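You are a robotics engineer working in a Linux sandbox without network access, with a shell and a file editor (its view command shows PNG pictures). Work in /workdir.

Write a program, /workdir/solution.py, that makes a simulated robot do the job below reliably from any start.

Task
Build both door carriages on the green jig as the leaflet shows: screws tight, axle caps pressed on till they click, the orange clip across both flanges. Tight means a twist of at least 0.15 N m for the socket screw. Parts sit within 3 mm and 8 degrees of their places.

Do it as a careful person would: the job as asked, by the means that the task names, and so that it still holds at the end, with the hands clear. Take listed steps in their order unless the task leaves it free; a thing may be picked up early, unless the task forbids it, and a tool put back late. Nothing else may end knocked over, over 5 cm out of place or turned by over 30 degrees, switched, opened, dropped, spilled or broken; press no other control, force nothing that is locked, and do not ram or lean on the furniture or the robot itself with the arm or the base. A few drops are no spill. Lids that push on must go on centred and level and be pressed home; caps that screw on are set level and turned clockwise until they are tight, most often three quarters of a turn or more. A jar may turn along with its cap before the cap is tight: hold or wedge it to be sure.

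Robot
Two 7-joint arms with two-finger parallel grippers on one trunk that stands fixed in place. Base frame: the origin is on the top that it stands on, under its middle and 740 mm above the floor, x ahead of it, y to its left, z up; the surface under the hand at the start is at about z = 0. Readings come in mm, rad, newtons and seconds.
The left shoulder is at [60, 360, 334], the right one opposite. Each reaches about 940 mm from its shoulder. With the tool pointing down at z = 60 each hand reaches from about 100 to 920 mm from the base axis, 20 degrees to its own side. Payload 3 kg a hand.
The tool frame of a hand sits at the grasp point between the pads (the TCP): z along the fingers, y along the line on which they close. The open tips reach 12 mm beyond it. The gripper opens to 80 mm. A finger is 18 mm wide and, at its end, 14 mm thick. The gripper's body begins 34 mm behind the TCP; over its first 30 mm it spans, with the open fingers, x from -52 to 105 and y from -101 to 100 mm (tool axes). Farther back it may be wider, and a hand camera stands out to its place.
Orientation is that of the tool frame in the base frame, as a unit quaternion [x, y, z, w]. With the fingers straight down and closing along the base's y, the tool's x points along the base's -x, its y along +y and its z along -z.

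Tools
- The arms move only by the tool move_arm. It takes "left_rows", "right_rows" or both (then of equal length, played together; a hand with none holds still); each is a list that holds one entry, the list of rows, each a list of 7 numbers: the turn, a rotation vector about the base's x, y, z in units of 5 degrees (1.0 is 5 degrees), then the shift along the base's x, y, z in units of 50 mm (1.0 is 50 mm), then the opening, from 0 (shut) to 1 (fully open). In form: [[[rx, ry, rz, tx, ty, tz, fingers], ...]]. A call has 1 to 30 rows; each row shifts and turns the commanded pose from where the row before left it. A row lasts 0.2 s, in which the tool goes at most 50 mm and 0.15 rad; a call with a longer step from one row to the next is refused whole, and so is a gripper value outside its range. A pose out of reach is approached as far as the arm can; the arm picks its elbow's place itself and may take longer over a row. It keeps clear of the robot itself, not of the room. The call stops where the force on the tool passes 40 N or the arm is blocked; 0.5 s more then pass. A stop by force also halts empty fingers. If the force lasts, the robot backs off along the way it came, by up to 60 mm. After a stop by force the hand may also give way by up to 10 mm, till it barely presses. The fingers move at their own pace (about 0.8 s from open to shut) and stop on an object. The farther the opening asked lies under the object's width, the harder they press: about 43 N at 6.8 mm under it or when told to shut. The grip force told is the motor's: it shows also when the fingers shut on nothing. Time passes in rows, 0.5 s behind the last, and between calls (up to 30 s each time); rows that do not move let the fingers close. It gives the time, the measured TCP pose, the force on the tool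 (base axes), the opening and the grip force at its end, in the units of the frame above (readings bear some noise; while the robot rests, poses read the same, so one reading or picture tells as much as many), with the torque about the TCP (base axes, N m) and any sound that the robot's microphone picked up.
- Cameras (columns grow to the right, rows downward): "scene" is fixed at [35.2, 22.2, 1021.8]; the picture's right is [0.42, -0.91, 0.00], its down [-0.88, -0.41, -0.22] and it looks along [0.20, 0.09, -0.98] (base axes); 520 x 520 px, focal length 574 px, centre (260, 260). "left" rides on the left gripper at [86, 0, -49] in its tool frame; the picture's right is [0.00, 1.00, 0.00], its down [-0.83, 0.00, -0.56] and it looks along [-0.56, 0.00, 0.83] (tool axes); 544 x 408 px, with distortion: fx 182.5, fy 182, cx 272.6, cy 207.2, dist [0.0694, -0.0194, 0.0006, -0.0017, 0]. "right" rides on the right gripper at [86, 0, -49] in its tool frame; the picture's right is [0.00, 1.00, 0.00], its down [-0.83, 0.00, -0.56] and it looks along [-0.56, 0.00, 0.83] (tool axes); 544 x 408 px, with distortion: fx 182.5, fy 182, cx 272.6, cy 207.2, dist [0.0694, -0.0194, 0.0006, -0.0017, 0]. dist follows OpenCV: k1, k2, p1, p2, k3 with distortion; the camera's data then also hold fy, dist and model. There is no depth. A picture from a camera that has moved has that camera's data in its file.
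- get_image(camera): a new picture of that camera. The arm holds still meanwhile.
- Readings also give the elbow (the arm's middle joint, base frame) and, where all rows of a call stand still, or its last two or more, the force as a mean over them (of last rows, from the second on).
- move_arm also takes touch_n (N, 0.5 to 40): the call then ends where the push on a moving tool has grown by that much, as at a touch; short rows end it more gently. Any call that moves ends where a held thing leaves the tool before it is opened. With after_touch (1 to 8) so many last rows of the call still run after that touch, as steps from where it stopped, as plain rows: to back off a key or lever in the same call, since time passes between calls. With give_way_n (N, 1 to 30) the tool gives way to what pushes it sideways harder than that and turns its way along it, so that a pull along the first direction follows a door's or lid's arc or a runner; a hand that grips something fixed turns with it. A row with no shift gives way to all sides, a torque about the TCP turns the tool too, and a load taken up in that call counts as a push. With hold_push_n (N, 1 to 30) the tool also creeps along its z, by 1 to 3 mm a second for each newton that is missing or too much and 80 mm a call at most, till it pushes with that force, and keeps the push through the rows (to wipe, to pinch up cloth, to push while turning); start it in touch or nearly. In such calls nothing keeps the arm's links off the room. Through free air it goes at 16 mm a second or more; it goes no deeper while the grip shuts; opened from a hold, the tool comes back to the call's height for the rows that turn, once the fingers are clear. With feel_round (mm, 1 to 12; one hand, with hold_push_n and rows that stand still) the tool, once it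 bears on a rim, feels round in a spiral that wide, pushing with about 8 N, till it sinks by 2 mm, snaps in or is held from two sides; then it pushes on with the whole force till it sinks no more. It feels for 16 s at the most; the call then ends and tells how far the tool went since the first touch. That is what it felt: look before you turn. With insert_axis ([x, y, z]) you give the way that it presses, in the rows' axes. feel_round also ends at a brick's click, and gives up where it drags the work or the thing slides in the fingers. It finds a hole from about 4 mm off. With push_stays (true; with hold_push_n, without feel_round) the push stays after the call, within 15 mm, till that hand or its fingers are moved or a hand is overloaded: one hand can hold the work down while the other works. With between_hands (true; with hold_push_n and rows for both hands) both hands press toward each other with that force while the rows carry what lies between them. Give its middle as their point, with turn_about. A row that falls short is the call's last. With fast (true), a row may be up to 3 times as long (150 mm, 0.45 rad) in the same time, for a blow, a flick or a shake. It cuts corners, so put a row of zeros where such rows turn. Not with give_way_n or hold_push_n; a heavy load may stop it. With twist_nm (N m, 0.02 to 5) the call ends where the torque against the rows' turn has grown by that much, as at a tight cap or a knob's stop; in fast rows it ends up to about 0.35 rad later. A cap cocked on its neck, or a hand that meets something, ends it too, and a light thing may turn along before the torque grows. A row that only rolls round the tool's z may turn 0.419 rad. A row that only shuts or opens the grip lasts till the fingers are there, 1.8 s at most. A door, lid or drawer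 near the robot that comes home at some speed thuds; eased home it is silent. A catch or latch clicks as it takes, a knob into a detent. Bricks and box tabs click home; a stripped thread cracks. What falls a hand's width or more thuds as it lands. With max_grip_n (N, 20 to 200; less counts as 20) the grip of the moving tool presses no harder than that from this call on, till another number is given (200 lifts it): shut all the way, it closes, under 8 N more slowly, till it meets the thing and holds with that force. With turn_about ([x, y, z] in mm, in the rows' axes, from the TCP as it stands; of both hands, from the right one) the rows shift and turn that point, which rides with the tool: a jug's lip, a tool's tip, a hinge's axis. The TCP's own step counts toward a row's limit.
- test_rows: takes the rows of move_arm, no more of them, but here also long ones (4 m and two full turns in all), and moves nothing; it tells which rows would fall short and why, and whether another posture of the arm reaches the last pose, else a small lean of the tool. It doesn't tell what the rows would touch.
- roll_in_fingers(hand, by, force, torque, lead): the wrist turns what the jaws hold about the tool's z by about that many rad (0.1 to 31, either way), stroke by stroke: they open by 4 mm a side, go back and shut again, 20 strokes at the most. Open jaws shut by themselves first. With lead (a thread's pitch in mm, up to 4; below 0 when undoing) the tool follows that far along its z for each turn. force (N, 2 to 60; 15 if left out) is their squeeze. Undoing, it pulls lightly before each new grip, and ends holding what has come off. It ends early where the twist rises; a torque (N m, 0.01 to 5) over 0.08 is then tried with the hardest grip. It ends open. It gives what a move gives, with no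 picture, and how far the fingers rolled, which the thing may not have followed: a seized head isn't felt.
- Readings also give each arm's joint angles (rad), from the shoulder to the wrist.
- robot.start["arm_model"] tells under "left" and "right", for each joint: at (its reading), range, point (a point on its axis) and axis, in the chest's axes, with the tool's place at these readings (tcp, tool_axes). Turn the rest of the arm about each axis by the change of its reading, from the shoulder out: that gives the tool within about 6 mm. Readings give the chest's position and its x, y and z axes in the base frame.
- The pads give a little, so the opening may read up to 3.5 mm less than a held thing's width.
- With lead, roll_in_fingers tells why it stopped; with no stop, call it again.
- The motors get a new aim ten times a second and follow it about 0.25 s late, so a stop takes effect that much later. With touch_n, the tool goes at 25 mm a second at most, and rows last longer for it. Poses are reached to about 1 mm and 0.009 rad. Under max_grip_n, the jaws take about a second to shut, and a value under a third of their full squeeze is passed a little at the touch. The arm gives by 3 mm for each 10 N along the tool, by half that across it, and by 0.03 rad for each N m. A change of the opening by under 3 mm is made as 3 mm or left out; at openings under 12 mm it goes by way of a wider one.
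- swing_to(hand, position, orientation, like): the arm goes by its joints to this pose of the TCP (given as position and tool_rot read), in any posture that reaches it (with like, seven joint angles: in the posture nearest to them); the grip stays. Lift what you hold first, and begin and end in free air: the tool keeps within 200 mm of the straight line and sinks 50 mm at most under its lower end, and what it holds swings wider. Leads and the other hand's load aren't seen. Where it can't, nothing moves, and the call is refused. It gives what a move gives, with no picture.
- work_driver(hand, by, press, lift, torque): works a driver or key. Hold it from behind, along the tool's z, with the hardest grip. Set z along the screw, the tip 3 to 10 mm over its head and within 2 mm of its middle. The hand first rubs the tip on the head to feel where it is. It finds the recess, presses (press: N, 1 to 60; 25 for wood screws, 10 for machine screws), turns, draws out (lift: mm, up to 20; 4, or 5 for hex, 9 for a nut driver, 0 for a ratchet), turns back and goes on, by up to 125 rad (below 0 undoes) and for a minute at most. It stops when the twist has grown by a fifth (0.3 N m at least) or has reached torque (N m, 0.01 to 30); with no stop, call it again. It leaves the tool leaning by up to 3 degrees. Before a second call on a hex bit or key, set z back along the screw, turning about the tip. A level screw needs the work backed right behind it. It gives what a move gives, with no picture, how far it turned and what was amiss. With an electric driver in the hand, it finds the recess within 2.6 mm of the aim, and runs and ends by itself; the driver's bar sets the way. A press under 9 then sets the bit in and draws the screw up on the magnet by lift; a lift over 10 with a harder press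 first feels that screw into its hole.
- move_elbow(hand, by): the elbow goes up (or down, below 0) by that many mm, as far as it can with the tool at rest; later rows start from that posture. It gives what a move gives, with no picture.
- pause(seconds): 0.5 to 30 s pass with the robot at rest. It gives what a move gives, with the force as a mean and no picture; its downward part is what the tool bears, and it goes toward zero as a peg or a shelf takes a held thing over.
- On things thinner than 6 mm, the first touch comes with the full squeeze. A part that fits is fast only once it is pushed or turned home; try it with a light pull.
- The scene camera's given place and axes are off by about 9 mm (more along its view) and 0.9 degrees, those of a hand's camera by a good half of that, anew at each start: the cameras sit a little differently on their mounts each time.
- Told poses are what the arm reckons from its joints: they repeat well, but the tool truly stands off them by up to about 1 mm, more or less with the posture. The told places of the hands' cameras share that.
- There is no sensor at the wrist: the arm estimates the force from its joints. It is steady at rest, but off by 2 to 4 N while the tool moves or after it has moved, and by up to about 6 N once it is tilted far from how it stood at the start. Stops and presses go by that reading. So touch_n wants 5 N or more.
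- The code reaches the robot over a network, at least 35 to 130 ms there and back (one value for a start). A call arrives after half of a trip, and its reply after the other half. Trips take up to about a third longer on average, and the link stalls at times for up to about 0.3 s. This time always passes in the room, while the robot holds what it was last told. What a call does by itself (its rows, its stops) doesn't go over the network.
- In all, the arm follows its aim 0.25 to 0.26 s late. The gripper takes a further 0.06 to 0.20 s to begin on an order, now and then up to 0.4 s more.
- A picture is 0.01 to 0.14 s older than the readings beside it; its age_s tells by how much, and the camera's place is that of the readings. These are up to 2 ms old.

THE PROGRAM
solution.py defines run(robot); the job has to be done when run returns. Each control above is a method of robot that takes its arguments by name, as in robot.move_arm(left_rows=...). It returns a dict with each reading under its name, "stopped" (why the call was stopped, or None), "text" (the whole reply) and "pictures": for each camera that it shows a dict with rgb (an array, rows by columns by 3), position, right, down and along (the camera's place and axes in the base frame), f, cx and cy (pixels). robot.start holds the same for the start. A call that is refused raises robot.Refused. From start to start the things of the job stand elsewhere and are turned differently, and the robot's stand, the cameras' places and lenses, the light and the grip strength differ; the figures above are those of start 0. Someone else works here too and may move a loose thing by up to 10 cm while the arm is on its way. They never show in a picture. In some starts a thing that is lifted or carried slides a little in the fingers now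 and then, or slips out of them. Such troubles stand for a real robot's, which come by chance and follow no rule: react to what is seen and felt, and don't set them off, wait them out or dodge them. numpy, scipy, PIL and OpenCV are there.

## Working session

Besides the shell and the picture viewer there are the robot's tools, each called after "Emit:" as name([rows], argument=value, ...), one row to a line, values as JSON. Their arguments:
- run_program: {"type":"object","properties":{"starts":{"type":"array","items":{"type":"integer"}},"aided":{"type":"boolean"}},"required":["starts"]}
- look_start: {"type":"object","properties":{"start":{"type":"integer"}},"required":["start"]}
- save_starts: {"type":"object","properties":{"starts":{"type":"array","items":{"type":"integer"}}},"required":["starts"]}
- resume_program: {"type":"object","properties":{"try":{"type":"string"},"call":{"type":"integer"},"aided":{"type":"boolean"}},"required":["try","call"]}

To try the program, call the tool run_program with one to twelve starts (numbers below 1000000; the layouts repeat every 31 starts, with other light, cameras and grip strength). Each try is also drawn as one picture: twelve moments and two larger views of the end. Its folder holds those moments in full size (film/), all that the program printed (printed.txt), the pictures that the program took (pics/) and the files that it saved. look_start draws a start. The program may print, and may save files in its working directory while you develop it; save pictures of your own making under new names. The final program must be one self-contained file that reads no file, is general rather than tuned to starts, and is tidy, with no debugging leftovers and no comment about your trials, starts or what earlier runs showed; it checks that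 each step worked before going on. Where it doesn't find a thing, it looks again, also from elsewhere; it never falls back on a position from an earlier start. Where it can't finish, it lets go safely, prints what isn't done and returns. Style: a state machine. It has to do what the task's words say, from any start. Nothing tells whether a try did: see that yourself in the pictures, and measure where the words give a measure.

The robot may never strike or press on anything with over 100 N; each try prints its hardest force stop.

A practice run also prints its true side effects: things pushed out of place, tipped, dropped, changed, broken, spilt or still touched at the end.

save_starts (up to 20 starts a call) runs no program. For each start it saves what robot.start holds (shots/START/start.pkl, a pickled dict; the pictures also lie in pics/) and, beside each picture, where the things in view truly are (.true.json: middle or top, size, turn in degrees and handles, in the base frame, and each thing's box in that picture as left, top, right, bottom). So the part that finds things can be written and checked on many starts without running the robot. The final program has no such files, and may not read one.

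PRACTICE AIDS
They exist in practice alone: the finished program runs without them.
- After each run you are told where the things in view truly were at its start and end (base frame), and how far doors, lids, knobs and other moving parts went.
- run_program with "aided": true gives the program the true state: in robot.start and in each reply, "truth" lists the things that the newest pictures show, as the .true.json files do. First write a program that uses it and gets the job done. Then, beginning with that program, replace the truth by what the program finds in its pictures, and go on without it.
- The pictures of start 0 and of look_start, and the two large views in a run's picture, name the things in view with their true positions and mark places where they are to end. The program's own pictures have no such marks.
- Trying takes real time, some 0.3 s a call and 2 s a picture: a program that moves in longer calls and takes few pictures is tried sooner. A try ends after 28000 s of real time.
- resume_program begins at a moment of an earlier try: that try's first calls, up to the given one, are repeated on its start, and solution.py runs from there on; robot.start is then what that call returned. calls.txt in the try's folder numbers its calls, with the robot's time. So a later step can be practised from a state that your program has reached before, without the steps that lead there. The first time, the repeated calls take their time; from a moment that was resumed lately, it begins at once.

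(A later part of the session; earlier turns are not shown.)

```bash
cd /workdir; cat src/30_camera.py src/40_sight.py
```

```text
# --------------------------------------------------------------------------------------------- cameras

EYE = np.array([86.0, 0.0, -49.0])              # the hand camera in the tool frame
PAD = np.array([-1.4, 46.0, 3.25])              # middle of the dark pad of a fully open finger, in the tool frame
MOUNT_PLAY = np.array([6, 6, 9, 0.008, 0.008, 0.008])      # how far a camera may sit off its told place and axes
FINGER_PIECES = [np.array([(x * side, y, z) for x, y, z in piece for side in (-1, 1)], float) for piece in (
    [(8, 0.5, 11.5), (7, 14, 12), (9, 0.5, -6.5), (9, 16.5, -3)],
    [(9, 4, -7), (9, 17, -3), (11, 10, -24), (11, 26.5, -24)],
    [(11, 6, -23), (11, 26, -23), (11, 3, -36), (11, 27, -36)])]
BODY_EDGE = np.array([19.0, 0.0, -33.0])        # the gripper's body hides the picture from this point down


class Camera:
    """What has been learnt about one hand camera."""

    def __init__(self):
        self.offset = np.zeros(6)               # shift and turn from the told pose, in the camera's axes
        self.told_mount = None                  # the told camera in the told tool frame
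        self.lag = np.zeros(3)                  # from the told places of the tool to those of the camera
        self.shift = np.zeros(3)                # from the camera's told places to those that both arms share
        self.fingers = np.eye(4)                # where the fingers truly are in the told tool frame
        self.tint = None                        # log(red / green) and log(green / blue) of the bare table

    @property
    def mount(self):
        return mount_pose(self.offset)

    def calibrate(self, views):
        """Finds the camera's true mount from the finger pads and from flecks of the table seen in several views."""
        tools, told = np.array([view.told_tool for view in views]), np.array([view.told for view in views])
        terms = np.concatenate([np.tile(np.eye(3), (len(views), 1, 1)), tools[:, :3, :3]], 2).reshape(-1, 6)
        found = np.linalg.lstsq(np.vstack([terms, np.eye(6)[:3] / 2]), np.r_[(told - tools)[:, :3, 3].ravel(), 0, 0, 0])[0]
        turn = Rotation.from_matrix(np.swapaxes(tools[:, :3, :3], 1, 2) @ told[:, :3, :3]).mean()
        self.lag, self.told_mount = found[:3], rigid(found[3:], turn.as_matrix())
        pads = find_pads(views)
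        self.adjust(views, pads, np.empty((0, 6)))
        spots = np.array([(x, y, 0) for x in range(80, 480, 8) for y in range(-440, 440, 8)], float)
        logs = np.log(np.vstack([view.sample(view.rgb, spots[view.shows(spots)]) for view in views]) + 1.0)
        self.tint = np.median(logs[:, :2] - logs[:, 1:], 0)
        for reach in (12, 4):
            self.adjust(views, pads, match_flecks(views, reach))

    def adjust(self, views, pads, matches):
        told, first = np.array([view.told for view in views]), views[0]
        ends = [(told[matches[:, k].astype(int)], first.rays(matches[:, 2 + 2 * k:4 + 2 * k])) for k in (0, 1)]
        tool = inverse(self.told_mount)
        pad_rays = unit(first.rays(pads))

        def pads_off(offset):
            seen = carry(inverse(mount_pose(offset)) @ tool, [PAD * [1, -1, 1], PAD])
            return pad_rays * norm(seen)[:, None] - seen

        def misfit(offset):
            spots = []
            for poses, rays in ends:
                poses = poses @ mount_pose(offset)
                ways = np.einsum('nij,nj->ni', poses[:, :3, :3], rays)
                spots.append(poses[:, :2, 3] - ways[:, :2] * poses[:, 2:3, 3] / ways[:, 2:])
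            return np.r_[(spots[0] - spots[1]).ravel(), 0.4 * pads_off(offset).ravel(), 0.3 * offset / MOUNT_PLAY]

        for loss in ('soft_l1', 'cauchy'):
            self.offset = least_squares(misfit, self.offset, loss=loss, f_scale=0.5, x_scale=MOUNT_PLAY).x
        self.fingers = frame(*pads_off(self.offset).mean(0) @ (inverse(self.mount) @ tool)[:3, :3])
        for view in views:
            view.remount()


def mount_pose(offset):
    return rigid(offset[:3], Rotation.from_rotvec(offset[3:]).as_matrix())


class View:
    """One picture of a hand camera, with the pose of the tool that took it."""

    def __init__(self, camera, picture, told_tool, opening, others=()):
        self.camera, self.rgb, self.told_tool, self.opening = camera, np.asarray(picture['rgb']), told_tool, opening
        self.others = others                    # balls that cover the other arm
        axes = np.array([picture['right'], picture['down'], picture['along']], float).T
        self.told = rigid(picture['position'], Rotation.from_matrix(axes).as_matrix())
        self.lens = np.array([[picture['f'], 0, picture['cx'] - 0.5], [0, picture['fy'], picture['cy'] - 0.5],
                              [0, 0, 1.0]])
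        self.distortion = np.array(picture['dist'], float)
        self.size = np.array(self.rgb.shape[1::-1])
        if camera.told_mount is None:
            camera.told_mount = inverse(told_tool) @ self.told
        self.remount()

    @cached_property
    def smooth(self):
        return cv2.GaussianBlur(np.float32(self.rgb), (0, 0), 0.6)

    @cached_property
    def colours(self):
        return {name: np.uint8(255 * fit) for name, fit in sort_colours(self).items()}

    def colour(self, name):
        return self.colours[name] / np.float32(255)

    def remount(self):
        self.pose = shifted(self.told @ self.camera.mount, self.camera.shift)
        self.tool = shifted(self.told @ inverse(self.camera.told_mount) @ self.camera.fingers, self.camera.shift)
        self.eye = self.pose[:3, 3]
        hand = np.zeros(self.rgb.shape[:2], np.uint8)
        for piece, side in itertools.product(FINGER_PIECES, (-1, 1)):
            self.paint(hand, carry(self.tool, (piece + [0, self.opening / 2, 0]) * [1, side, 1]))
        hand[int(self.project(carry(self.tool, BODY_EDGE))[1]):] = 1
        hand[[0, -1]] = hand[:, [0, -1]] = 1
        self.open = 1 - cv2.dilate(hand, np.ones((5, 5)))          # 1 where the gripper does not hide the room

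    def paint(self, mask, corners):
        """Fills the outline of a convex body."""
        outline = cv2.convexHull(np.round(self.project(corners) * 8).astype(np.int32))
        cv2.fillConvexPoly(mask, outline, 1, shift=3)

    def depth(self, points):
        return (points - self.eye) @ self.pose[:3, 2]

    def project(self, points):
        """Column and row of points in the base frame; points far outside the view land outside the picture."""
        local = (points - self.eye) @ self.pose[:3, :3]
        depth = np.maximum(local[..., 2], np.hypot(local[..., 0], local[..., 1]) / 2.2 + 1e-6)
        x, y = local[..., 0] / depth, local[..., 1] / depth
        k1, k2, p1, p2, k3 = self.distortion
        square = x * x + y * y
        swell = 1 + square * (k1 + square * (k2 + square * k3))
        bent = np.stack([x * swell + 2 * p1 * x * y + p2 * (square + 2 * x * x),
                         y * swell + 2 * p2 * x * y + p1 * (square + 2 * y * y)], -1)
        return bent * self.lens.diagonal()[:2] + self.lens[:2, 2]

    def rays(self, pixels):
        """Directions of pixels in the camera's axes."""
        pixels = np.asarray(pixels, float).reshape(-1, 1, 2)
        if not len(pixels):
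            return np.empty((0, 3))
        flat = cv2.undistortPointsIter(pixels, self.lens, self.distortion, None, None, (3, 40, 1e-6))[:, 0]
        return np.c_[flat, np.ones(len(flat))]

    def land(self, pixels, height):
        """Where the rays of pixels come down to a height."""
        ways = self.rays(pixels) @ self.pose[:3, :3].T
        return self.eye + ways * (height - self.eye[2]) / np.minimum(ways[:, 2:], -1e-3)

    def sample(self, image, points):
        columns, rows = np.clip(np.round(self.project(points)), 0, self.size - 1).astype(int).T
        return image[rows, columns]

    def shows(self, points):
        """Which points lie inside the picture and are not behind the gripper."""
        return self.sample(self.open, points) > 0


def find_pads(views):
    """Middles of the two dark finger pads, which keep their place in all views of the open gripper."""
    grey = np.median([view.rgb.max(2) for view in views], 0)
    found = []
    for side in (-1, 1):
        column, row = views[0].project(carry(views[0].tool, PAD * [1, side, 1])).astype(int)
        window = grey[row - 50:row + 45, column - 50:column + 50]
        level = (np.percentile(window, 3) + 0.45 * np.median(window)) / 1.45
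        _, _, stats, middles = cv2.connectedComponentsWithStats((window < level).astype(np.uint8))
        found.append(middles[1 + np.argmax(stats[1:, cv2.CC_STAT_AREA])] + [column - 50, row - 50])
    return np.array(found)


def flatten(view, spots):
    """The table at a grid of spots, as if seen from straight above: its fine grain, and where that shows well."""
    pixels = view.project(spots).astype(np.float32)
    logs = np.log(cv2.GaussianBlur(view.rgb, (0, 0), 2) + np.float32(1))
    bare = np.abs(logs[..., :2] - logs[..., 1:] - view.camera.tint).max(2) < 0.08
    usable = cv2.remap(view.open & bare, pixels, None, cv2.INTER_NEAREST)
    usable &= view.depth(spots) < np.cbrt(view.eye[2] * 420 ** 2)
    grey = cv2.remap(np.log(view.rgb.mean(2, np.float32) + 5), pixels, None, cv2.INTER_CUBIC)
    return (cv2.GaussianBlur(grey, (0, 0), 1.2) - cv2.GaussianBlur(grey, (0, 0), 5),
            cv2.erode(usable, np.ones((23, 23)), borderValue=0))


def match_flecks(views, reach):
    """Rows of (view, other view, pixel in the one, pixel in the other) that show the same fleck of the table."""
    middle = np.mean([view.eye[1] for view in views])
    spots = np.dstack(np.meshgrid(np.arange(0.0, 580), np.arange(-440, 440) + middle, 0, indexing='ij'))
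    flats = [flatten(view, spots) for view in views]
    half, rows = 10 + reach, []
    for first, (grain, usable) in enumerate(flats):
        flecks = cv2.goodFeaturesToTrack(grain, 70, 0.03, 14, mask=usable, blockSize=7)
        for j, i in ([] if flecks is None else flecks[:, 0].astype(int)):
            for second in range(first + 1, len(views)):
                area = flats[second][0][max(i - half, 0):i + half + 1, max(j - half, 0):j + half + 1]
                if not flats[second][1][i, j] or area.shape != (2 * half + 1, 2 * half + 1):
                    continue
                fit = cv2.matchTemplate(area, grain[i - 10:i + 11, j - 10:j + 11], cv2.TM_CCOEFF_NORMED)
                a, b = np.unravel_index(fit.argmax(), fit.shape)
                if fit[a, b] > 0.8 and min(a, b) > 0 and max(a, b) < 2 * reach:
                    shift = [a + peak(*fit[a - 1:a + 2, b]) - reach, b + peak(*fit[a, b - 1:b + 2]) - reach, 0]
                    rows.append([first, second, *views[first].project(spots[i, j]),
                                 *views[second].project(spots[i, j] + shift)])
    return np.array(rows).reshape(-1, 6)


def peak(before, top, after):
    """Where the top of a parabola through three values lies, from the middle one."""
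    return 0.5 * (before - after) / np.minimum(before - 2 * top + after, -1e-9)

# ----------------------------------------------------------------------------------------------- sight

ON_TOP = np.array([4.0, 4.0, 0.01, 1e-4, 1e-4, 0.15])      # play in mm and rad of a thing that rests on a level top


def ramp(values, none, full):
    return np.clip((values - none) / (full - none), 0, 1)


def sort_colours(view):
    """For each colour of the job, how well each pixel fits it (0 to 1), judged against the bare table."""
    logs = np.log(view.smooth + 3)
    red, yellow = np.moveaxis(logs[..., :2] - logs[..., 1:] - np.float32(view.camera.tint), 2, 0)
    bare = (np.abs(red) < 0.06) & (np.abs(yellow) < 0.06) & (view.open > 0)
    light = view.smooth.max(2)
    light /= np.median(light[bare]) if bare.sum() > 3000 else 160
    blue, green = ramp(yellow, -0.3, -0.46), ramp(red - yellow, -0.1, -0.24) * ramp(red, -0.14, -0.3)
    crimson = ramp(0.35 * red - yellow, -0.02, 0.06)
    plain = (1 - blue) * (1 - green) * ramp(red, 0.45, 0.3)
    return {'blue': blue, 'green': green, 'paper': ramp(red + yellow, -0.06, -0.16),
            'red': ramp(red, 0.18, 0.48) * crimson * ramp(light, 0.2, 0.3),
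            'orange': ramp(red, 0.17, 0.31) * (1 - crimson) * ramp(light, 0.2, 0.3),
            'wood': ramp(red + yellow, 0.03, 0.1),
            'grey': ramp(red + yellow, -0.08, -0.24) * plain * ramp(light, 0.2, 0.35),
            'black': ramp(light, 0.55, 0.3) * np.maximum(plain, ramp(light, 0.2, 0.12))}


def cover(view, things, margin=0):
    """Mask of the pixels that the things take up, and of margin pixels around them."""
    mask = np.zeros_like(view.open)
    for thing in things:
        for solid in thing.kind.solids:
            points = carry(thing.pose, np.vstack([solid.corners, solid.edges(np.full(3, 1000.0))[0]]))
            points = points[view.depth(points) > 10]
            if len(points):
                view.paint(mask, points)
    return cv2.dilate(mask, np.ones((2 * margin + 1,) * 2))


class Window:
    """A square piece of a picture, scaled so that outlines of one kind of thing are cheap to try in it."""

    def __init__(self, view, kind, colour, usable, middle, slack):
        self.view, self.kind = view, kind
        radius = 1.1 * norm(view.project(middle + kind.radius * ROUND) - view.project(middle)).max()
        self.scale = min(26 / radius, 2.0)
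        self.rim = int(np.ceil(max(3, 2.5 * self.scale)))
        self.half, self.slack = int(radius * self.scale) + self.rim + 1, int(slack * self.scale) + 1
        self.centre = view.project(middle)
        warp = np.c_[np.eye(2) * self.scale, self.half + self.slack - self.centre * self.scale]
        size = (2 * (self.half + self.slack) + 1,) * 2
        self.known = cv2.warpAffine(np.float32(usable), warp, size)
        self.votes = cv2.warpAffine((2 * colour - 1) * usable, warp, size)

    def stencil(self, pose):
        """Weights that are positive inside the thing's outline and negative on a band around it."""
        inside = np.zeros((2 * self.half + 1,) * 2, np.uint8)
        pixels = (self.view.project(carry(pose, self.kind.corners)) - self.centre) * self.scale + self.half
        ends = np.cumsum([len(solid.corners) for solid in self.kind.solids])[:-1]
        for piece in np.split(np.round(pixels * 8).astype(np.int32), ends):
            cv2.fillConvexPoly(inside, cv2.convexHull(piece), 1, shift=3)
        band = cv2.dilate(inside, cv2.getStructuringElement(cv2.MORPH_ELLIPSE, (2 * self.rim + 1,) * 2)) - inside
        return np.float32(inside / max(inside.sum(), 1) - band / max(band.sum(), 1)) / 2

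    def slide(self, pose):
        """The best score of the outline anywhere in the window, and the pixel that the thing's middle is then at."""
        scores = cv2.matchTemplate(self.votes, self.stencil(pose), cv2.TM_CCORR)
        _, best, _, place = cv2.minMaxLoc(scores)
        return best, self.view.project(carry(pose, self.kind.middle)) + (np.array(place) - self.slack) / self.scale

    def rate(self, pose):
        """How well the colour fills the outline and ends at it (1 at best), and the share of it that is in view."""
        stencil, inner = self.stencil(pose), slice(self.slack, -self.slack)
        shown = (np.abs(stencil) * self.known[inner, inner]).sum()
        return (stencil * self.votes[inner, inner]).sum() / max(shown, 0.2), shown


ROUND = unit(np.array([way for way in itertools.product((-1, 0, 1), repeat=3) if any(way)], float))


def rate(view, thing, usable):
    return Window(view, thing.kind, view.colour(thing.kind.colour), usable, thing.middle, 0).rate(thing.pose)


def search(view, kind, rest, period, colour, usable, spot, slack):
    """Poses, near the spot of the thing's middle, at which its outline best fits the colour; one for each half turn."""
    def posed(middle, yaw):
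        pose = frame(yaw=yaw) @ rest
        return shifted(pose, middle - carry(pose, kind.middle))

    window = Window(view, kind, colour, usable, spot, slack)
    yaws = np.arange(0, period, 15.0) if period else np.zeros(1)
    results = [window.slide(posed(spot, yaw)) for yaw in yaws]
    best = int(np.argmax([score for score, _ in results]))
    if results[best][0] < 0.3:
        return []
    middle = view.land(results[best][1], spot[2])[0]
    window = Window(view, kind, colour, usable, middle, 4 + slack / 6)
    poses = []
    for flip in (0, 180) if period == 360 else (0,):
        near = yaws[best] + flip + (np.arange(-16, 17, 4.0) if period else np.zeros(1))
        (_, pixel), yaw = max(((window.slide(posed(middle, yaw)), yaw) for yaw in near), key=lambda pair: pair[0][0])
        poses.append(posed(view.land(pixel, spot[2])[0], yaw))
    return poses


def visible_edges(view, thing, blockers):
    """Points on the thing's edges that the view shows, and the edges' directions, in the thing's frame."""
    eye = carry(inverse(thing.pose), view.eye)
    pieces = [solid.edges(eye) for solid in thing.kind.solids] + thing.kind.rings
    points, tangents = (np.vstack(column) for column in zip(*pieces))
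    world = carry(thing.pose, points)
    shown = view.shows(world) & ~thing.hides(world, view.eye)
    sight = unit(thing.middle - view.eye)
    for other in blockers:
        if norm(np.cross(other.middle - view.eye, sight)) < other.kind.radius + thing.kind.radius:
            shown &= ~other.hides(world, view.eye)
    return points[shown], tangents[shown]


def find_edges(view, pixels, normals, reach):
    """How far along each normal the nearest strong edge of the picture lies, and a weight for it."""
    steps = np.arange(-reach - 0.75, reach + 0.76, 0.25)
    line = pixels[:, None] + steps[:, None] * normals[:, None]
    beside = normals[:, None, ::-1] * [-0.8, 0.8]
    profile = sum(cv2.remap(view.smooth, np.float32(line + beside * side), None, cv2.INTER_CUBIC) for side in BOTH) / 2
    slope, steps = norm(profile[:, 4:] - profile[:, :-4]), steps[2:-2]
    inner = slope[:, 1:-1]
    crests = inner * (inner >= slope[:, :-2]) * (inner >= slope[:, 2:])
    best, every = np.argmax(np.sqrt(crests) * np.exp(-0.7 * (steps[1:-1] / reach) ** 2), 1), np.arange(len(pixels))
    offsets = steps[best + 1] + 0.25 * peak(*(slope[every, best + k] for k in range(3))).clip(-1, 1)
    shade = np.maximum(170 / (profile.mean((1, 2)) + 60), 1)
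    return offsets, ramp(crests[every, best] * shade, 6, 26)


def find_outline(view, thing, pixels, normals, reach):
    """How far along each normal the thing's colour ends, and a weight that is 0 off its outline."""
    def read(image, steps):
        return cv2.remap(image, np.float32(pixels[:, None] + steps[:, None] * normals[:, None]), None, cv2.INTER_LINEAR)

    steps = np.arange(-reach - 1.5, reach + 1.51, 0.25)
    outward = np.round(read(np.float32(cover(view, [thing])), np.array([-1.8, 1.8])) @ [1, -1])
    sums = np.cumsum(read(2 * view.colour(thing.kind.colour) - 1, steps) * outward[:, None], 1)
    best, top = np.argmax(sums - 0.05 * np.abs(steps), 1), sums.max(1)
    return steps[best] + 0.125, ramp(np.minimum(top, top - sums[:, -1]), 0.5, 4)


def fit_edges(thing, views, play, blockers=(), axes=np.eye(3), rough=(), fine=(2.5, 1.5, 1.5)):
    """Moves the thing, within its play along and about the axes, until its edges lie on those in the views.

    It looks for the outline of its colour within the rough reaches (pixels), then for all its edges within the
    fine ones.  Gives the pose and the share of the edges that the pictures bear out.
    """
    pose, moved, support = thing.pose, np.zeros(6), 0.0
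    for stage, reach in enumerate([*rough, *fine]):
        if stage in (0, len(rough)):
            seen = [(view, *visible_edges(view, Thing(thing.kind, pose), blockers)) for view in views]
            seen = [entry for entry in seen if len(entry[1]) > 5]
        if not seen:
            return pose, 0.0
        middle, rows = carry(pose, thing.kind.middle), []
        for view, points, tangents in seen:
            world = carry(pose, points)
            ways = np.stack([tangents @ pose[:3, :3].T, *(np.broadcast_to(axis, world.shape) for axis in axes.T),
                             *(np.cross(axis, world - middle) for axis in axes.T)])
            pixels = view.project(world)
            flow = (view.project(world + 1e-3 * ways) - pixels) / 1e-3
            normals = unit(flow[0])[:, ::-1] * [-1, 1]
            found = (find_outline(view, Thing(thing.kind, pose), pixels, normals, reach) if stage < len(rough)
                     else find_edges(view, pixels, normals, reach))
            rows.append(((flow[1:] * normals).sum(2).T, *found))
        slopes, offsets, strengths = (np.concatenate(column) for column in zip(*rows))
        step = np.zeros(6)
        for _ in range(4):
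            weights = strengths / (1 + ((offsets - slopes @ step) / (0.35 * reach)) ** 2)
            step = np.linalg.solve((slopes.T * weights) @ slopes + np.diag(play ** -2.0),
                                   (slopes.T * weights) @ offsets - moved / play ** 2)
        turn = Rotation.from_rotvec(axes @ step[3:]).as_matrix()
        pose, moved = rigid(middle + axes @ step[:3] - turn @ middle, turn) @ pose, moved + step
        support = np.mean(strengths * np.exp(-((offsets - slopes @ step) / 0.8) ** 2))
    return pose, support


@dataclass
class Sighting:
    thing: Thing
    outline: float                              # how well the colour fits the outline
    shown: float                                # the share of the outline that is in view
    support: float                              # the share of the edges that the picture bears out

    @property
    def score(self):
        return self.outline + self.support

    @property
    def sound(self):
        return self.outline > 0.5 and self.shown > 0.55 and self.score > 0.9 and self.thing.doubt < 15


def spot_things(view, kind, rests, usable, ground, blockers=(), farthest=470):
    """All things of a kind that the view shows; rests are the ways it can lie, each with its period of yaw."""
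    colour, usable, found = view.colour(kind.colour), usable.copy(), []
    blobs = cv2.morphologyEx(np.uint8(colour > 0.5) & usable, cv2.MORPH_CLOSE, np.ones((3, 3)))
    count, labels, stats, centres = cv2.connectedComponentsWithStats(blobs)
    size = kind.corners.max(0) - kind.corners.min(0)
    for label in 1 + np.flatnonzero(stats[1:, cv2.CC_STAT_AREA] > 12):
        pixels = np.argwhere(labels == label)[:, ::-1]
        for _ in range(3):
            best, floor = None, ground(view, pixels.mean(0))
            for rest, period in rests:
                spot = view.land(pixels.mean(0), floor + carry(rest, kind.middle)[2])[0]
                reach = norm(spot - view.eye)
                area = np.prod(np.sort(size)[1:]) * (view.lens[0, 0] / max(view.depth(spot), 1)) ** 2
                if reach > farthest or view.eye[2] - spot[2] < 0.33 * reach or not 0.15 < len(pixels) / area < 5:
                    continue
                for pose in search(view, kind, rest, period, colour, usable, spot, np.ptp(pixels, axis=0).max() / 2.5):
                    pose, support = fit_edges(Thing(kind, pose), [view], ON_TOP, blockers, rough=(8, 4))
                    outline, shown = rate(view, Thing(kind, pose), usable)
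                    thing = Thing(kind, pose, (reach / 200 / max(shown * min(2 * support, 1), 0.1)) ** 2)
                    if ground(view, view.project(thing.middle)) == floor and (not best or outline + support > best.score):
                        best = Sighting(thing, outline, shown, support)
            if best is None or best.outline < 0.3 or best.shown < 0.4:
                break
            found.append(best)
            usable &= 1 - cover(view, [best.thing], 1)
            pixels = pixels[usable[pixels[:, 1], pixels[:, 0]] > 0]
            if len(pixels) < 12:
                break
    return found
```

```bash
cd /workdir; cat src/50_chain.py src/55_room.py src/60_arm.py
```

```text
# ------------------------------------------------------------------------------------------ kinematics

def ball_row(start, end, radius, count):
    return [(*point, radius) for point in np.linspace(start, end, count)]


def finger_points():
    """Outline of the finger on the +y side, for a shut gripper."""
    points = [(x, y, TIP) for x in np.linspace(-9, 9, 4) for y in np.linspace(0, 14.5, 4)]
    for z, inner, outer in ((8, 0, 15.5), (3, 0, 16.5), (-3, 0, 18), (-10, 5, 21), (-18, 10, 25), (-27, 10, 26)):
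        middle = (inner + outer) / 2
        points += [(x, y, z) for x in (-9, 9) for y in (inner, middle, outer)] + [(0, outer, z)]
    return np.array(points, float)


TIP = 12.7                      # how far the finger tips reach beyond the TCP
FINGER = finger_points()
PALM = np.array(                # gripper body, camera and wrist flange as balls in the tool frame
    [ball for x in (-15, 15) for z in (-51, -78, -105) for ball in ball_row((x, -85, z), (x, 85, z), 17, 8)]
    + ball_row((-36, -25, -56), (-36, 25, -56), 17, 3) + ball_row((-36, -25, -85), (-36, 25, -85), 17, 3)
    + ball_row((90, -8, -48), (90, 8, -48), 17, 2) + ball_row((72, 0, -70), (42, 0, -98), 14, 3)
    + ball_row((45, -45, -135), (45, 45, -135), 30, 3) + ball_row((0, 0, -140), (0, 0, -240), 50, 4))


class Chain:
    """Kinematics of one arm; all methods work on stacks of postures."""

    def __init__(self, model, chest, sign):
        self.sign = sign
        self.rest = np.array(model['at'])
        self.low, self.high = np.array(model['range']).T
        self.points = np.array(model['point']) + chest
        self.axes = unit(np.array(model['axis']))
        self.cross = np.cross(np.eye(3)[None], self.axes[:, None])
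        self.tool = rigid(np.array(model['tcp']) + chest,
                          Rotation.from_matrix(np.array(model['tool_axes']).T).as_matrix())
        self.shoulder = self.points[0]

    def forward(self, joints):
        """Tool poses, and a point and the direction of each joint's axis."""
        angles = (joints - self.rest)[:, :, None, None]
        turns = np.eye(3) + np.sin(angles) * self.cross + (1 - np.cos(angles)) * (self.cross @ self.cross)
        pose = np.tile(np.eye(4), (len(joints), 1, 1))
        rotation, shift = pose[:, :3, :3], pose[:, :3, 3]
        points, axes = np.empty((2, len(joints), 7, 3))
        for k in range(7):
            points[:, k] = rotation @ self.points[k] + shift
            axes[:, k] = rotation @ self.axes[k]
            rotation[:] = rotation @ turns[:, k]
            shift[:] = points[:, k] - rotation @ self.points[k]
        return pose @ self.tool, points, axes

    def step_toward(self, joints, goals, damping):
        """Least joint motion toward the goals, the projector onto the arm's free motion, and the error left."""
        pose, points, axes = self.forward(joints)
        error = np.hstack([(goals[:, :3, 3] - pose[:, :3, 3]) / 1000, turn_between(pose, goals)])
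        columns = np.concatenate([np.cross(axes, pose[:, None, :3, 3] - points) / 1000, axes], axis=2)
        jacobian = columns.transpose(0, 2, 1)
        pseudo = columns @ np.linalg.inv(jacobian @ columns + damping * np.eye(6))
        return (pseudo @ error[..., None])[..., 0], np.eye(7) - pseudo @ jacobian, error

    def guess(self, goals):
        """A posture with the elbow up that is near the one for each goal."""
        wrist = goals[:, :3, 3] - 207 * goals[:, :3, 2] - self.shoulder
        azimuth = np.arctan2(wrist[:, 1], wrist[:, 0])
        yaw = np.arctan2(-goals[:, 0, 1], goals[:, 1, 1])
        reach = np.clip((norm(wrist[:, :2]) - 300) / 500, 0, 1)
        middle = (self.low[6] + self.high[6]) / 2
        roll = (self.sign * (azimuth - yaw) - middle + np.pi) % (2 * np.pi) - np.pi + middle
        zero = np.zeros(len(goals))
        return np.stack([self.sign * azimuth, reach - 0.1, zero, 2.9 - 1.7 * reach, zero, 0.3 + 0.7 * reach, roll], 1)

    def solve(self, goals, seeds=None, swivel=0.0):
        """Postures with the elbow up that reach the goals, and whether they do so inside the joints' ranges."""
        joints = self.guess(goals) if seeds is None else np.array(seeds, float)
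        spare = np.array([0.1, 0.1, 0.1, 0.03, 0.15, 0.12, 0.15])
        for round_ in range(14):
            step, free, error = self.step_toward(joints, goals, 1e-3 if round_ < 6 else 1e-5)
            if round_ < 10:
                step -= np.clip(free[:, :, 2] * (joints[:, 2] - swivel)[:, None] / (free[:, 2, 2:3] + 0.05), -0.3, 0.3)
            step /= np.maximum(1, np.abs(step).max(1) / 0.6)[:, None]
            joints = np.clip(joints + step, self.low - 0.4, self.high + [0.4, 0.4, 0.4, 0.1, 0.4, 0.4, 0.4])
        inside = ((joints > self.low + spare) & (joints < self.high - spare)).all(1)
        return joints, inside & (norm(error[:, :3]) < 5e-4) & (norm(error[:, 3:]) < 5e-3)

    def track(self, joints, poses):
        """The postures that the robot takes when it follows the poses from the given posture."""
        joints, postures = joints[None], []
        for pose in poses:
            for share in (0.5, 1.0, 1.0):
                joints = joints + share * self.step_toward(joints, pose[None], 1e-6)[0]
            postures.append(joints[0])
        return np.array(postures)

    def limbs(self, joints):
        """Tool poses, and balls (x, y, z, radius) that cover shoulder, upper arm, forearm and wrist."""
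        pose, points, axes = self.forward(joints)
        shoulder, upper, elbow, wrist = points[:, 0], points[:, 2], points[:, 3], points[:, 4]
        along, side = self.sign * axes[:, 4], self.sign * axes[:, 5]
        rows = ((shoulder - 62 * axes[:, 1], shoulder + 62 * axes[:, 1], 62, 3),
                (shoulder, upper, 60, 6),
                (elbow - 58 * axes[:, 3], elbow + 58 * axes[:, 3], 58, 3),
                (wrist - 384 * along, wrist - 220 * along, 58, 4),
                (wrist - 190 * along + 50 * side, wrist - 50 * along + 90 * side, 42, 4),
                (wrist, wrist + 80 * side, 52, 3))
        balls = [np.c_[start + (end - start) * s, np.full(len(joints), radius)]
                 for start, end, radius, count in rows for s in np.linspace(0, 1, count)]
        return pose, np.stack(balls, 1)


# ------------------------------------------------------------------------------------------------ room

FAR = 30.0                      # clearances are worked out up to this distance
UNSEEN = Kind('unseen things', [Box((-100, -900, 0), (900, 900, 108))])
UNSEEN_LEAFLET = Kind('unseen leaflet', [Box((0, -700, -300), (400, 700, 310))])


class Room:
    """What is known of the things around the robot, and how much room they leave to an arm."""

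    def __init__(self):
        self.arms, self.working = [], None
        self.body = [Thing(POST, frame()), Thing(MAST, frame(-12, 0, 103, pitch=-10.5))]
        self.fixtures = [Thing(UNSEEN, frame()), Thing(UNSEEN_LEAFLET, frame(470) @ LEAN)]
        self.jig = None
        self.loose = []                         # parts that lie about
        self.fitted = []                        # parts that are in their places on the jig
        self.traces = []                        # spots near which a part went missing

    @property
    def things(self):
        return self.fixtures + self.loose + self.fitted + ([self.jig] if self.jig else [])

    def learn_fixtures(self, views):
        """Finds the jig, the leaflet and the key in its holder; tells whether they were all there."""
        jig, key = find_fixture(JIG, views), find_fixture(KEY, views)
        leaflet = find_leaflet(views)
        if jig is None or leaflet is None:
            return False
        for camera in {view.camera for view in views}:
            own = [view for view in views if view.camera is camera]
            camera.shift = camera.shift + (jig.pose - fit_edges(jig, own, ON_TOP, rough=(3,))[0])[:3, 3] * [1, 1, 0]
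        for view in views:
            view.remount()
        if jig.pose[0, 1] < 0:
            jig.pose = jig.pose @ frame(yaw=180)            # the side for the flanges is marked toward the robot
        self.jig, upright = jig, leaflet.pose @ inverse(LEAN)
        self.fixtures = [leaflet, Thing(STAND, upright), Thing(WALL, frame(upright[0, 3])), Thing(TABS, jig.pose)]
        if key is None:
            return False
        near = sorted(views, key=lambda view: norm(view.eye - key.middle))[:6]
        fits = [fit_edges(Thing(HOLDER, key.pose @ frame(yaw=yaw)), near, ON_TOP / 2, [key], fine=(5, 3, 2, 1.5))
                for yaw in (0, 180)]
        self.fixtures += [key, Thing(HOLDER, max(fits, key=lambda fit: fit[1])[0])]
        return True

    def ground(self, view, pixel):
        """Height of the top that a thing seen at this pixel lies on."""
        for thing in self.things:
            if thing.kind in (JIG, BRACKET, BLOCK, CLIP, WHEEL, HOLDER) and thing not in self.fitted:
                base = thing.kind.solids[-1 if thing.kind is WHEEL else 0]
                top = carry(thing.pose, base.corners)[:, 2].max()
                spot = view.land(pixel, top + 5)[0] - 5 * UP
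                if base.distance(carry(inverse(thing.pose), spot)) < 1.5:
                    return top
        return 0.0

    def usable(self, view):
        """Mask of the pixels in which loose parts may be looked for."""
        hidden = cover(view, self.fixtures + self.body + self.fitted + [arm.foot for arm in self.arms], 2)
        for ball in view.others:
            points = ball[:3] + ball[3] * ROUND
            if view.depth(points).min() > 10:
                view.paint(hidden, points)
        return view.open & (1 - hidden)

    def observe(self, view):
        """Brings the list of loose parts up to date with a picture; gives the parts that it shows."""
        usable, shown = self.usable(view), []
        for kind, rests in RESTS.items():
            known = [thing for thing in self.loose if thing.kind is kind]
            solid = [thing for thing in self.things if thing.kind is not kind]
            ground = self.ground if kind is SCREW else self.table_or_jig
            sightings = [seen for seen in spot_things(view, kind, rests, usable, ground, solid)
                         if seen.sound and not (kind is SCREW and beyond_table(view, seen.thing))]
            for seen in sorted(sightings, key=lambda seen: -seen.score):
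                same = min(known, key=lambda thing: norm(thing.middle - seen.thing.middle), default=None)
                apart = np.inf if same is None else norm(same.middle - seen.thing.middle)
                if apart > max(0.7 * kind.radius, 24 * (kind is SCREW)) + 3:
                    self.loose.append(seen.thing)
                    shown.append(seen.thing)
                    continue
                if seen.thing.doubt < 1.2 * same.doubt or apart > 2 + 2 * seen.thing.doubt:
                    alike = [seen.thing.pose @ frame(yaw=yaw) for yaw in range(0, 360, kind.period or 360)]
                    same.pose, same.doubt = min(alike, key=lambda pose: gap(pose, same.pose)[1]), seen.thing.doubt
                known.remove(same)
                shown.append(same)
            for thing in known:
                if self.is_gone(thing, view, usable):
                    self.loose.remove(thing)
                    self.traces.append(thing.middle)
            if kind is BRACKET:
                usable &= 1 - cover(view, [thing for thing in shown if thing.kind is kind]) * (view.colour('black') < 0.2)
        return shown

    def refit(self, thing, view, play, rough=(), axes=np.eye(3)):
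        """The thing's pose in a close view, and how well the view bears out its edges and its colour."""
        held = [Thing(arm.load.kind, view.tool @ arm.load.pose) for arm in self.arms if arm.load]
        blockers = [other for other in self.things + held if other is not thing and gap(other.pose, thing.pose)[0] > 0.01]
        pose, support = fit_edges(thing, [view], play, blockers, axes, rough)
        return Sighting(Thing(thing.kind, pose), *rate(view, Thing(thing.kind, pose), view.open), support)

    def table_or_jig(self, view, pixel):
        top = self.jig.kind.solids[0]
        on_jig = top.distance(carry(inverse(self.jig.pose), view.land(pixel, top.high[2] + 6)[0] - 6 * UP)) < 0.1
        return top.high[2] if on_jig else 0.0

    def is_gone(self, thing, view, usable):
        """Whether the view looks well at the thing's place and does not show it there."""
        if norm(thing.middle - view.eye) > 330 or not view.shows(thing.middle[None])[0]:
            return False
        others = [other for other in self.loose if other is not thing and other.hides(thing.middle[None], view.eye)[0]]
        outline, shown = rate(view, thing, usable)
        return not others and shown > 0.7 and outline < (0.4 if norm(thing.middle - view.eye) < 200 else 0.1)

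    @staticmethod
    def hand_balls(opening, load):
        """Fingers, carried part and gripper in the tool frame, swollen by the room that each of them needs."""
        finger = FINGER + [0, opening / 2, 0]
        small = [finger, finger * [1, -1, 1]] + ([] if load is None else [load.skin[::len(load.kind.skin) // 70 + 1]])
        small = np.vstack(small)
        return np.c_[small, np.full(len(small), 1.0)], PALM + [0, 0, 0, 3]

    def clearance(self, arm, joints, opening, load=None, skip=()):
        """For each posture, the room left around the arm in mm; below 0 it is too close to something.

        An arm that is not the one at work is judged as if the other arm had been parked for it.
        """
        poses, limbs = arm.chain.limbs(joints)
        small, palm = self.hand_balls(opening, load)
        hand = np.vstack([small, palm])
        centres = np.concatenate([carry(poses, hand[:, :3]), limbs[:, :, :3]], 1)
        radii = np.r_[hand[:, 3], limbs[0, :, 3] + 5]
        big = slice(len(small), None)
        room = np.full(centres.shape[:2], FAR)
        room[:, big] = np.minimum(centres[:, big, 2] - radii[big], FAR)
        room[:, :len(small)][centres[:, :len(small), 2] < -0.5] = -FAR
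        for thing in self.things + self.body + [other.foot for other in self.arms]:
            if thing in skip:
                continue
            reach = thing.kind.radius + thing.kind.margin + radii + FAR
            near = ((centres - thing.middle) ** 2).sum(-1) < reach ** 2
            if thing is arm.foot:
                near[:, len(hand):len(hand) + 16] = False
            if near.any():
                left = thing.distance(centres[near]) - np.broadcast_to(radii, near.shape)[near]
                room[near] = np.minimum(room[near], left)
        least = room.min(1)
        palms = slice(len(small), len(hand))
        apart = norm(centres[:, palms, None] - limbs[:, None, :9, :3]) - radii[palms, None] - limbs[0, :9, 3]
        least = np.minimum(least, apart.min((1, 2)) - 16)
        for other in self.arms:
            if other is not arm:
                balls = other.balls(other.parking if other is self.working else other.joints)
                balls = balls[norm(balls[:, None, :3] - centres[:, -30::2].reshape(-1, 3)).min(1) < 330]
                if len(balls):
                    apart = norm(centres[:, big, None] - balls[:, :3]) - radii[big, None] - balls[:, 3]
                    least = np.minimum(least, apart.min((1, 2)) - 15)
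        return least


def beyond_table(view, thing):
    """Whether what looks like a thing on the table has the grey floor around it."""
    around = thing.middle + 24 * ROUND[ROUND[:, 2] == 0]
    floor = view.sample(np.maximum(view.colour('grey'), view.colour('black')), around)[view.shows(around)]
    return thing.middle[2] < 10 and floor.sum() > 0.55 * len(floor)


def find_fixture(kind, views):
    """The one thing of its kind that stands on the table, fitted to all views."""
    sightings = [seen for view in views for seen in spot_things(view, kind, [(LEVEL, 180)], view.open, lambda *_: 0.0)]
    best = sorted(sightings, key=lambda seen: -seen.score * seen.shown)[:3]
    fits = [fit_edges(seen.thing, views, ON_TOP, rough=(6, 3)) for seen in best if seen.outline > 0.6]
    return Thing(kind, max(fits, key=lambda fit: fit[1])[0]) if fits else None


def find_leaflet(views):
    """The leaflet, from where its paper ends at the bottom and at the sides."""
    across, up = np.linspace(-190, 190, 16), np.linspace(30, 130, 4)
    inside = carry(LEAN, [(0, y, 14) for y in across] + [(0, 196 * side, z) for z in up for side in BOTH])
    outside = np.vstack([[(-14, y, 0) for y in across], carry(LEAN, [(0, 224 * side, z) for z in up for side in BOTH])])
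    places = np.array([(x, y, 0) for x in range(440, 660, 8) for y in range(-340, 400, 12)], float)
    votes = np.zeros(len(places))
    for view in views:
        if view.eye[0] > 250 and view.pose[0, 2] > 0.1:
            image = (2 * view.colour('paper') - 1) * view.open
            for points, sign in ((inside, 1), (outside, -1)):
                votes += sign * view.sample(image, (places[:, None] + points).reshape(-1, 3)).reshape(len(places), -1).sum(1)
    if votes.max() < 40:
        return None
    start = Thing(LEAFLET, frame(*places[votes.argmax()]) @ LEAN)
    near = [view for view in views if norm(view.eye - start.pose[:3, 3]) < 480]
    return Thing(LEAFLET, fit_edges(start, near, ON_TOP * 2, rough=(14, 8, 4), fine=())[0])

# ---------------------------------------------------------------------------------------------- motion

STILL = (0.0,) * 6


class Blocked(Trouble):
    """The arm did not get where it was sent."""


class Dropped(Trouble):
    """The part left the fingers."""


class Link:
    """Calls the robot and keeps its latest readings."""

    def __init__(self, robot):
        self.robot, self.readings = robot, robot.start
        self.clicks = 0                         # how many have been heard so far

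    def call(self, control, **arguments):
        try:
            self.readings = getattr(self.robot, control)(**arguments)
        except self.robot.Refused as refusal:
            raise Blocked(f'{control} was refused: {refusal}') from None
        heard = self.readings['text'].partition('heard:')[2]
        self.clicks += 'snap' in heard or 'click' in heard
        return self.readings


class Arm:
    """Moves one arm: straight short moves, and travel along planned ways."""

    def __init__(self, link, room, side):
        start = link.robot.start
        self.link, self.room, self.side = link, room, side
        self.sign = 1 if side == 'right' else -1
        self.chain = Chain(start['arm_model'][side], np.array(start['chest position']), self.sign)
        self.foot = Thing(FOOT, frame(*self.chain.shoulder[:2]))
        self.camera = Camera()
        self.order = float(np.clip(self.opening, 0, 80))       # the opening that the fingers are told to keep
        self.load = None                                       # the carried part, in the tool frame
        self.berth = tool_frame(*self.chain.shoulder[:2] + [185, -295 * self.sign], 270, -58 * self.sign)
        self.parking = self.chain.solve(self.berth[None])[0][0]
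        room.arms.append(self)

    def reading(self, name):
        return np.array(self.link.readings[f'{self.side}_{name}'], float)

    @property
    def told(self):
        return rigid(self.reading('position'), Rotation.from_quat(self.reading('tool_rot')).as_matrix())

    @property
    def pose(self):
        return shifted(self.told @ self.camera.fingers, self.camera.lag + self.camera.shift)

    def as_told(self, pose):
        return shifted(pose, -self.camera.lag - self.camera.shift) @ inverse(self.camera.fingers)

    @property
    def joints(self):
        return self.reading('joint angles')

    @property
    def opening(self):
        return float(self.reading('opening'))

    def look(self):
        picture = self.link.robot.get_image(camera=self.side)['pictures'][self.side]
        others = np.vstack([arm.balls(arm.joints) for arm in self.room.arms if arm is not self])
        return View(self.camera, picture, self.told, self.opening, others)

    def balls(self, joints):
        pose, limbs = self.chain.limbs(joints[None])
        hand = np.array([(0, y, z, 48) for y in (-62, 0, 62) for z in (-30, -90)] + [(80, 0, -60, 35)]
                        + ball_row((0, 0, -140), (0, 0, -240), 55, 3), float)
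        return np.vstack([limbs[0], np.c_[carry(pose[0], hand[:, :3]), hand[:, 3]]])

    def clearance(self, joints, opening=None, skip=()):
        return self.room.clearance(self, joints, self.opening if opening is None else opening, self.load, skip)

    def play(self, steps, **options):
        """One call with a row for each step (turn in rad, shift in mm); gives the reason if it stopped."""
        rows = [[*np.degrees(step[:3]) / 5, *step[3:] / 50, self.order / 80] for step in np.array(steps, float)]
        reply = self.link.call('move_arm', **{f'{self.side}_rows': [np.array(rows).tolist()]}, **options)
        self.check_load()
        return reply['stopped']

    def send(self, poses, rests=0, **options):
        """One call that leads the tool from where it is through the poses."""
        stops = np.array([self.told, *map(self.as_told, poses)])
        steps = np.c_[turn_between(stops[:-1], stops[1:]), np.diff(stops[:, :3, 3], axis=0)]
        return self.play([*steps, *[STILL] * rests], **options)

    def check_load(self):
        if self.load and self.opening < 1.5:
            self.load = None
            self.room.traces.append(self.pose[:3, 3] * [1, 1, 0])
            raise Dropped('the part left the fingers')

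    def move(self, poses, rests=0):
        """Follows the poses through free air."""
        for first in range(0, len(poses), 28):
            batch = poses[first:first + 28]
            stopped = self.send(batch, rests if first + 28 >= len(poses) else 0)
            if not stopped and 4 < gap(self.pose, batch[-1])[0] < 12:
                stopped = self.send(between(self.pose, batch[-1], 12, 0.12), 1)
            distance, angle = gap(self.pose, batch[-1])
            if stopped or distance > 4 or angle > 3:
                raise Blocked(stopped or f'the {self.side} arm fell short')

    def line(self, goal, step=20.0, rests=0):
        self.move(between(self.pose, goal, step, 0.12), rests)

    def settle(self, goal, step=20.0):
        """A straight move that is repeated until the tool stands well over the goal."""
        for _ in range(3):
            self.line(goal, step, rests=1)
            if norm((self.pose - goal)[:2, 3]) < 0.45:
                return

    def feel(self, goal, force=7.0, step=4.0):
        """Goes toward the goal until something pushes back with that force, and leaves no push on it."""
        poses = between(self.pose, goal, step, 0.1)
        if not any(self.send(poses[first:first + 30], touch_n=force) for first in range(0, len(poses), 30)):
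            lag = (self.pose - goal)[:3, 3]
            if 1.5 < norm(lag) < 15:
                self.play([(0, 0, 0, *lag)])

    def feel_round(self, reach, force):
        """Presses the part down on a rim and circles until it sinks in."""
        self.play([STILL] * 3, hold_push_n=force, feel_round=reach, insert_axis=[0, 0, -1])

    def roll(self, degrees, **options):
        """Turns the tool about its own z, which is clockwise from above; tells whether it was stopped."""
        count = int(abs(degrees) // 20) + 1
        return bool(self.play([[*self.told[:3, 2] * np.radians(degrees) / count, 0, 0, 0]] * count, **options))

    def grip(self, opening):
        self.order = float(np.clip(opening, 0, 80))
        if opening > 0:
            self.load = None
        self.play([STILL])

    def swing(self, pose, posture):
        told = self.as_told(pose)
        reply = self.link.call('swing_to', hand=self.side, position=told[:3, 3].tolist(), like=posture.tolist(),
                               orientation=Rotation.from_matrix(told[:3, :3]).as_quat().tolist())
        self.check_load()
        if reply['stopped']:
            raise Blocked(reply['stopped'])

    def stretch(self, start, end, step):
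        """Postures between two others, near enough together to be rows of one call."""
        poses = self.chain.forward(np.linspace(start, end, 13))[0]
        most = max(norm(np.diff(poses[:, :3, 3], axis=0)).max() / step,
                   norm(turn_between(poses[:-1], poses[1:])).max() / 0.125, np.abs(end - start).max() / 12 / 0.2)
        return np.linspace(start, end, max(1, int(np.ceil(12 * most))) + 1)[1:]

    def detours(self, start, end):
        """Lists of postures to pass on the way, the plainest first."""
        yield []
        ends = np.array([start, end])
        poses = self.chain.forward(ends)[0]
        outward = unit((poses[:, :3, 3] - self.chain.shoulder) * [1, 1, 0])
        for height, out in ((25, 0), (60, 15), (110, 30), (110, -60), (190, 40), (190, -90)):
            raised, fine = self.chain.solve(shifted(poses, height * UP + out * outward), ends)
            if fine.any():
                yield list(raised[fine])
        random = np.random.default_rng(0)
        for count in range(150):
            vias = ends + random.normal(size=(2, 7)) * [0.35, 0.3, 0, 0.3, 0.3, 0.35, 0.6] - [0, 0.25, 0, 0, 0, 0, 0]
            vias = np.clip(vias, self.chain.low + 0.2, self.chain.high - [0.2, 0.2, 0.2, 0.06, 0.2, 0.2, 0.2])
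            yield [vias.mean(0)] if count % 3 == 0 else list(vias)

    def route(self, end, opening, step):
        """Postures that lead to the end posture and keep well clear of the room."""
        start, best = self.joints, (-np.inf, None)
        ends = self.clearance(np.array([start, end]), opening)
        for count, vias in enumerate(self.detours(start, end)):
            stops = [start, *vias, end]
            path = np.vstack([self.stretch(a, b, step) for a, b in zip(stops, stops[1:])])
            dense = np.vstack([path, (path + np.vstack([start, path[:-1]])) / 2])
            away = norm((dense[:, None] - [start, end]) * [1, 1, 0.5, 1, 0.4, 0.6, 0.3])
            wanted = np.minimum(12, (np.minimum(ends, 12) - 1 + 30 * away).min(1))
            spare = (self.clearance(dense, opening) - wanted).min()
            if spare >= 0:
                return path
            best = max(best, (spare - 0.01 * len(path), path), key=lambda entry: entry[0])
            if count > 30 and best[0] > -7:
                break
        if best[0] < -9:
            raise Blocked(f'no clear way for the {self.side} arm')
        return best[1]

    def strays(self, postures, planned):
        """How far the elbow is from its planned place; huge where a joint is at its end."""
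        elbows = self.chain.forward(np.vstack([postures, planned]))[1][:, 3]
        inside = ((postures > self.chain.low + 0.01) & (postures < self.chain.high - 0.01)).all(1)
        twisted = np.abs(postures - planned)[:, [2, 4]].max(1) > 1.1
        return np.where(inside & ~twisted, norm(elbows[:len(postures)] - elbows[len(postures):]), np.inf)

    def travel(self, goal, posture=None, opening=None):
        """Goes to the goal by a planned way, putting the elbow back wherever the robot would let it drift."""
        if posture is None:
            (posture,), (fine,) = self.chain.solve(goal[None])
            if not fine:
                raise Blocked(f'out of reach of the {self.side} arm')
        if opening is not None:
            self.order = float(opening)
        width = max(self.opening, self.order)
        path = self.route(posture, width, 42.0 if self.load is None else 26.0)
        poses = self.chain.forward(path)[0]
        poses[-1] = goal
        done = 0
        while done < len(path):
            postures = self.chain.track(self.joints, poses[done:])
            floor = np.minimum(self.clearance(path[done:], width), 5) - 2
            fine = (self.strays(postures, path[done:]) < 110) & (self.clearance(postures, width) >= floor)
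            count = len(fine) if fine.all() else int(np.argmin(fine))
            self.move(poses[done:done + count], rests=int(fine.all()))
            done += count
            if done < len(path):
                self.swing(poses[done], path[done])
                done += 1
        if self.strays(self.joints[None], posture[None])[0] > 60:
            self.swing(goal, posture)
        if abs(self.opening - self.order) > 3 and self.order > 0:
            self.grip(self.order)

    def park(self):
        if gap(self.pose, self.berth)[0] > 10:
            self.room.working = None
            self.travel(self.berth)
```

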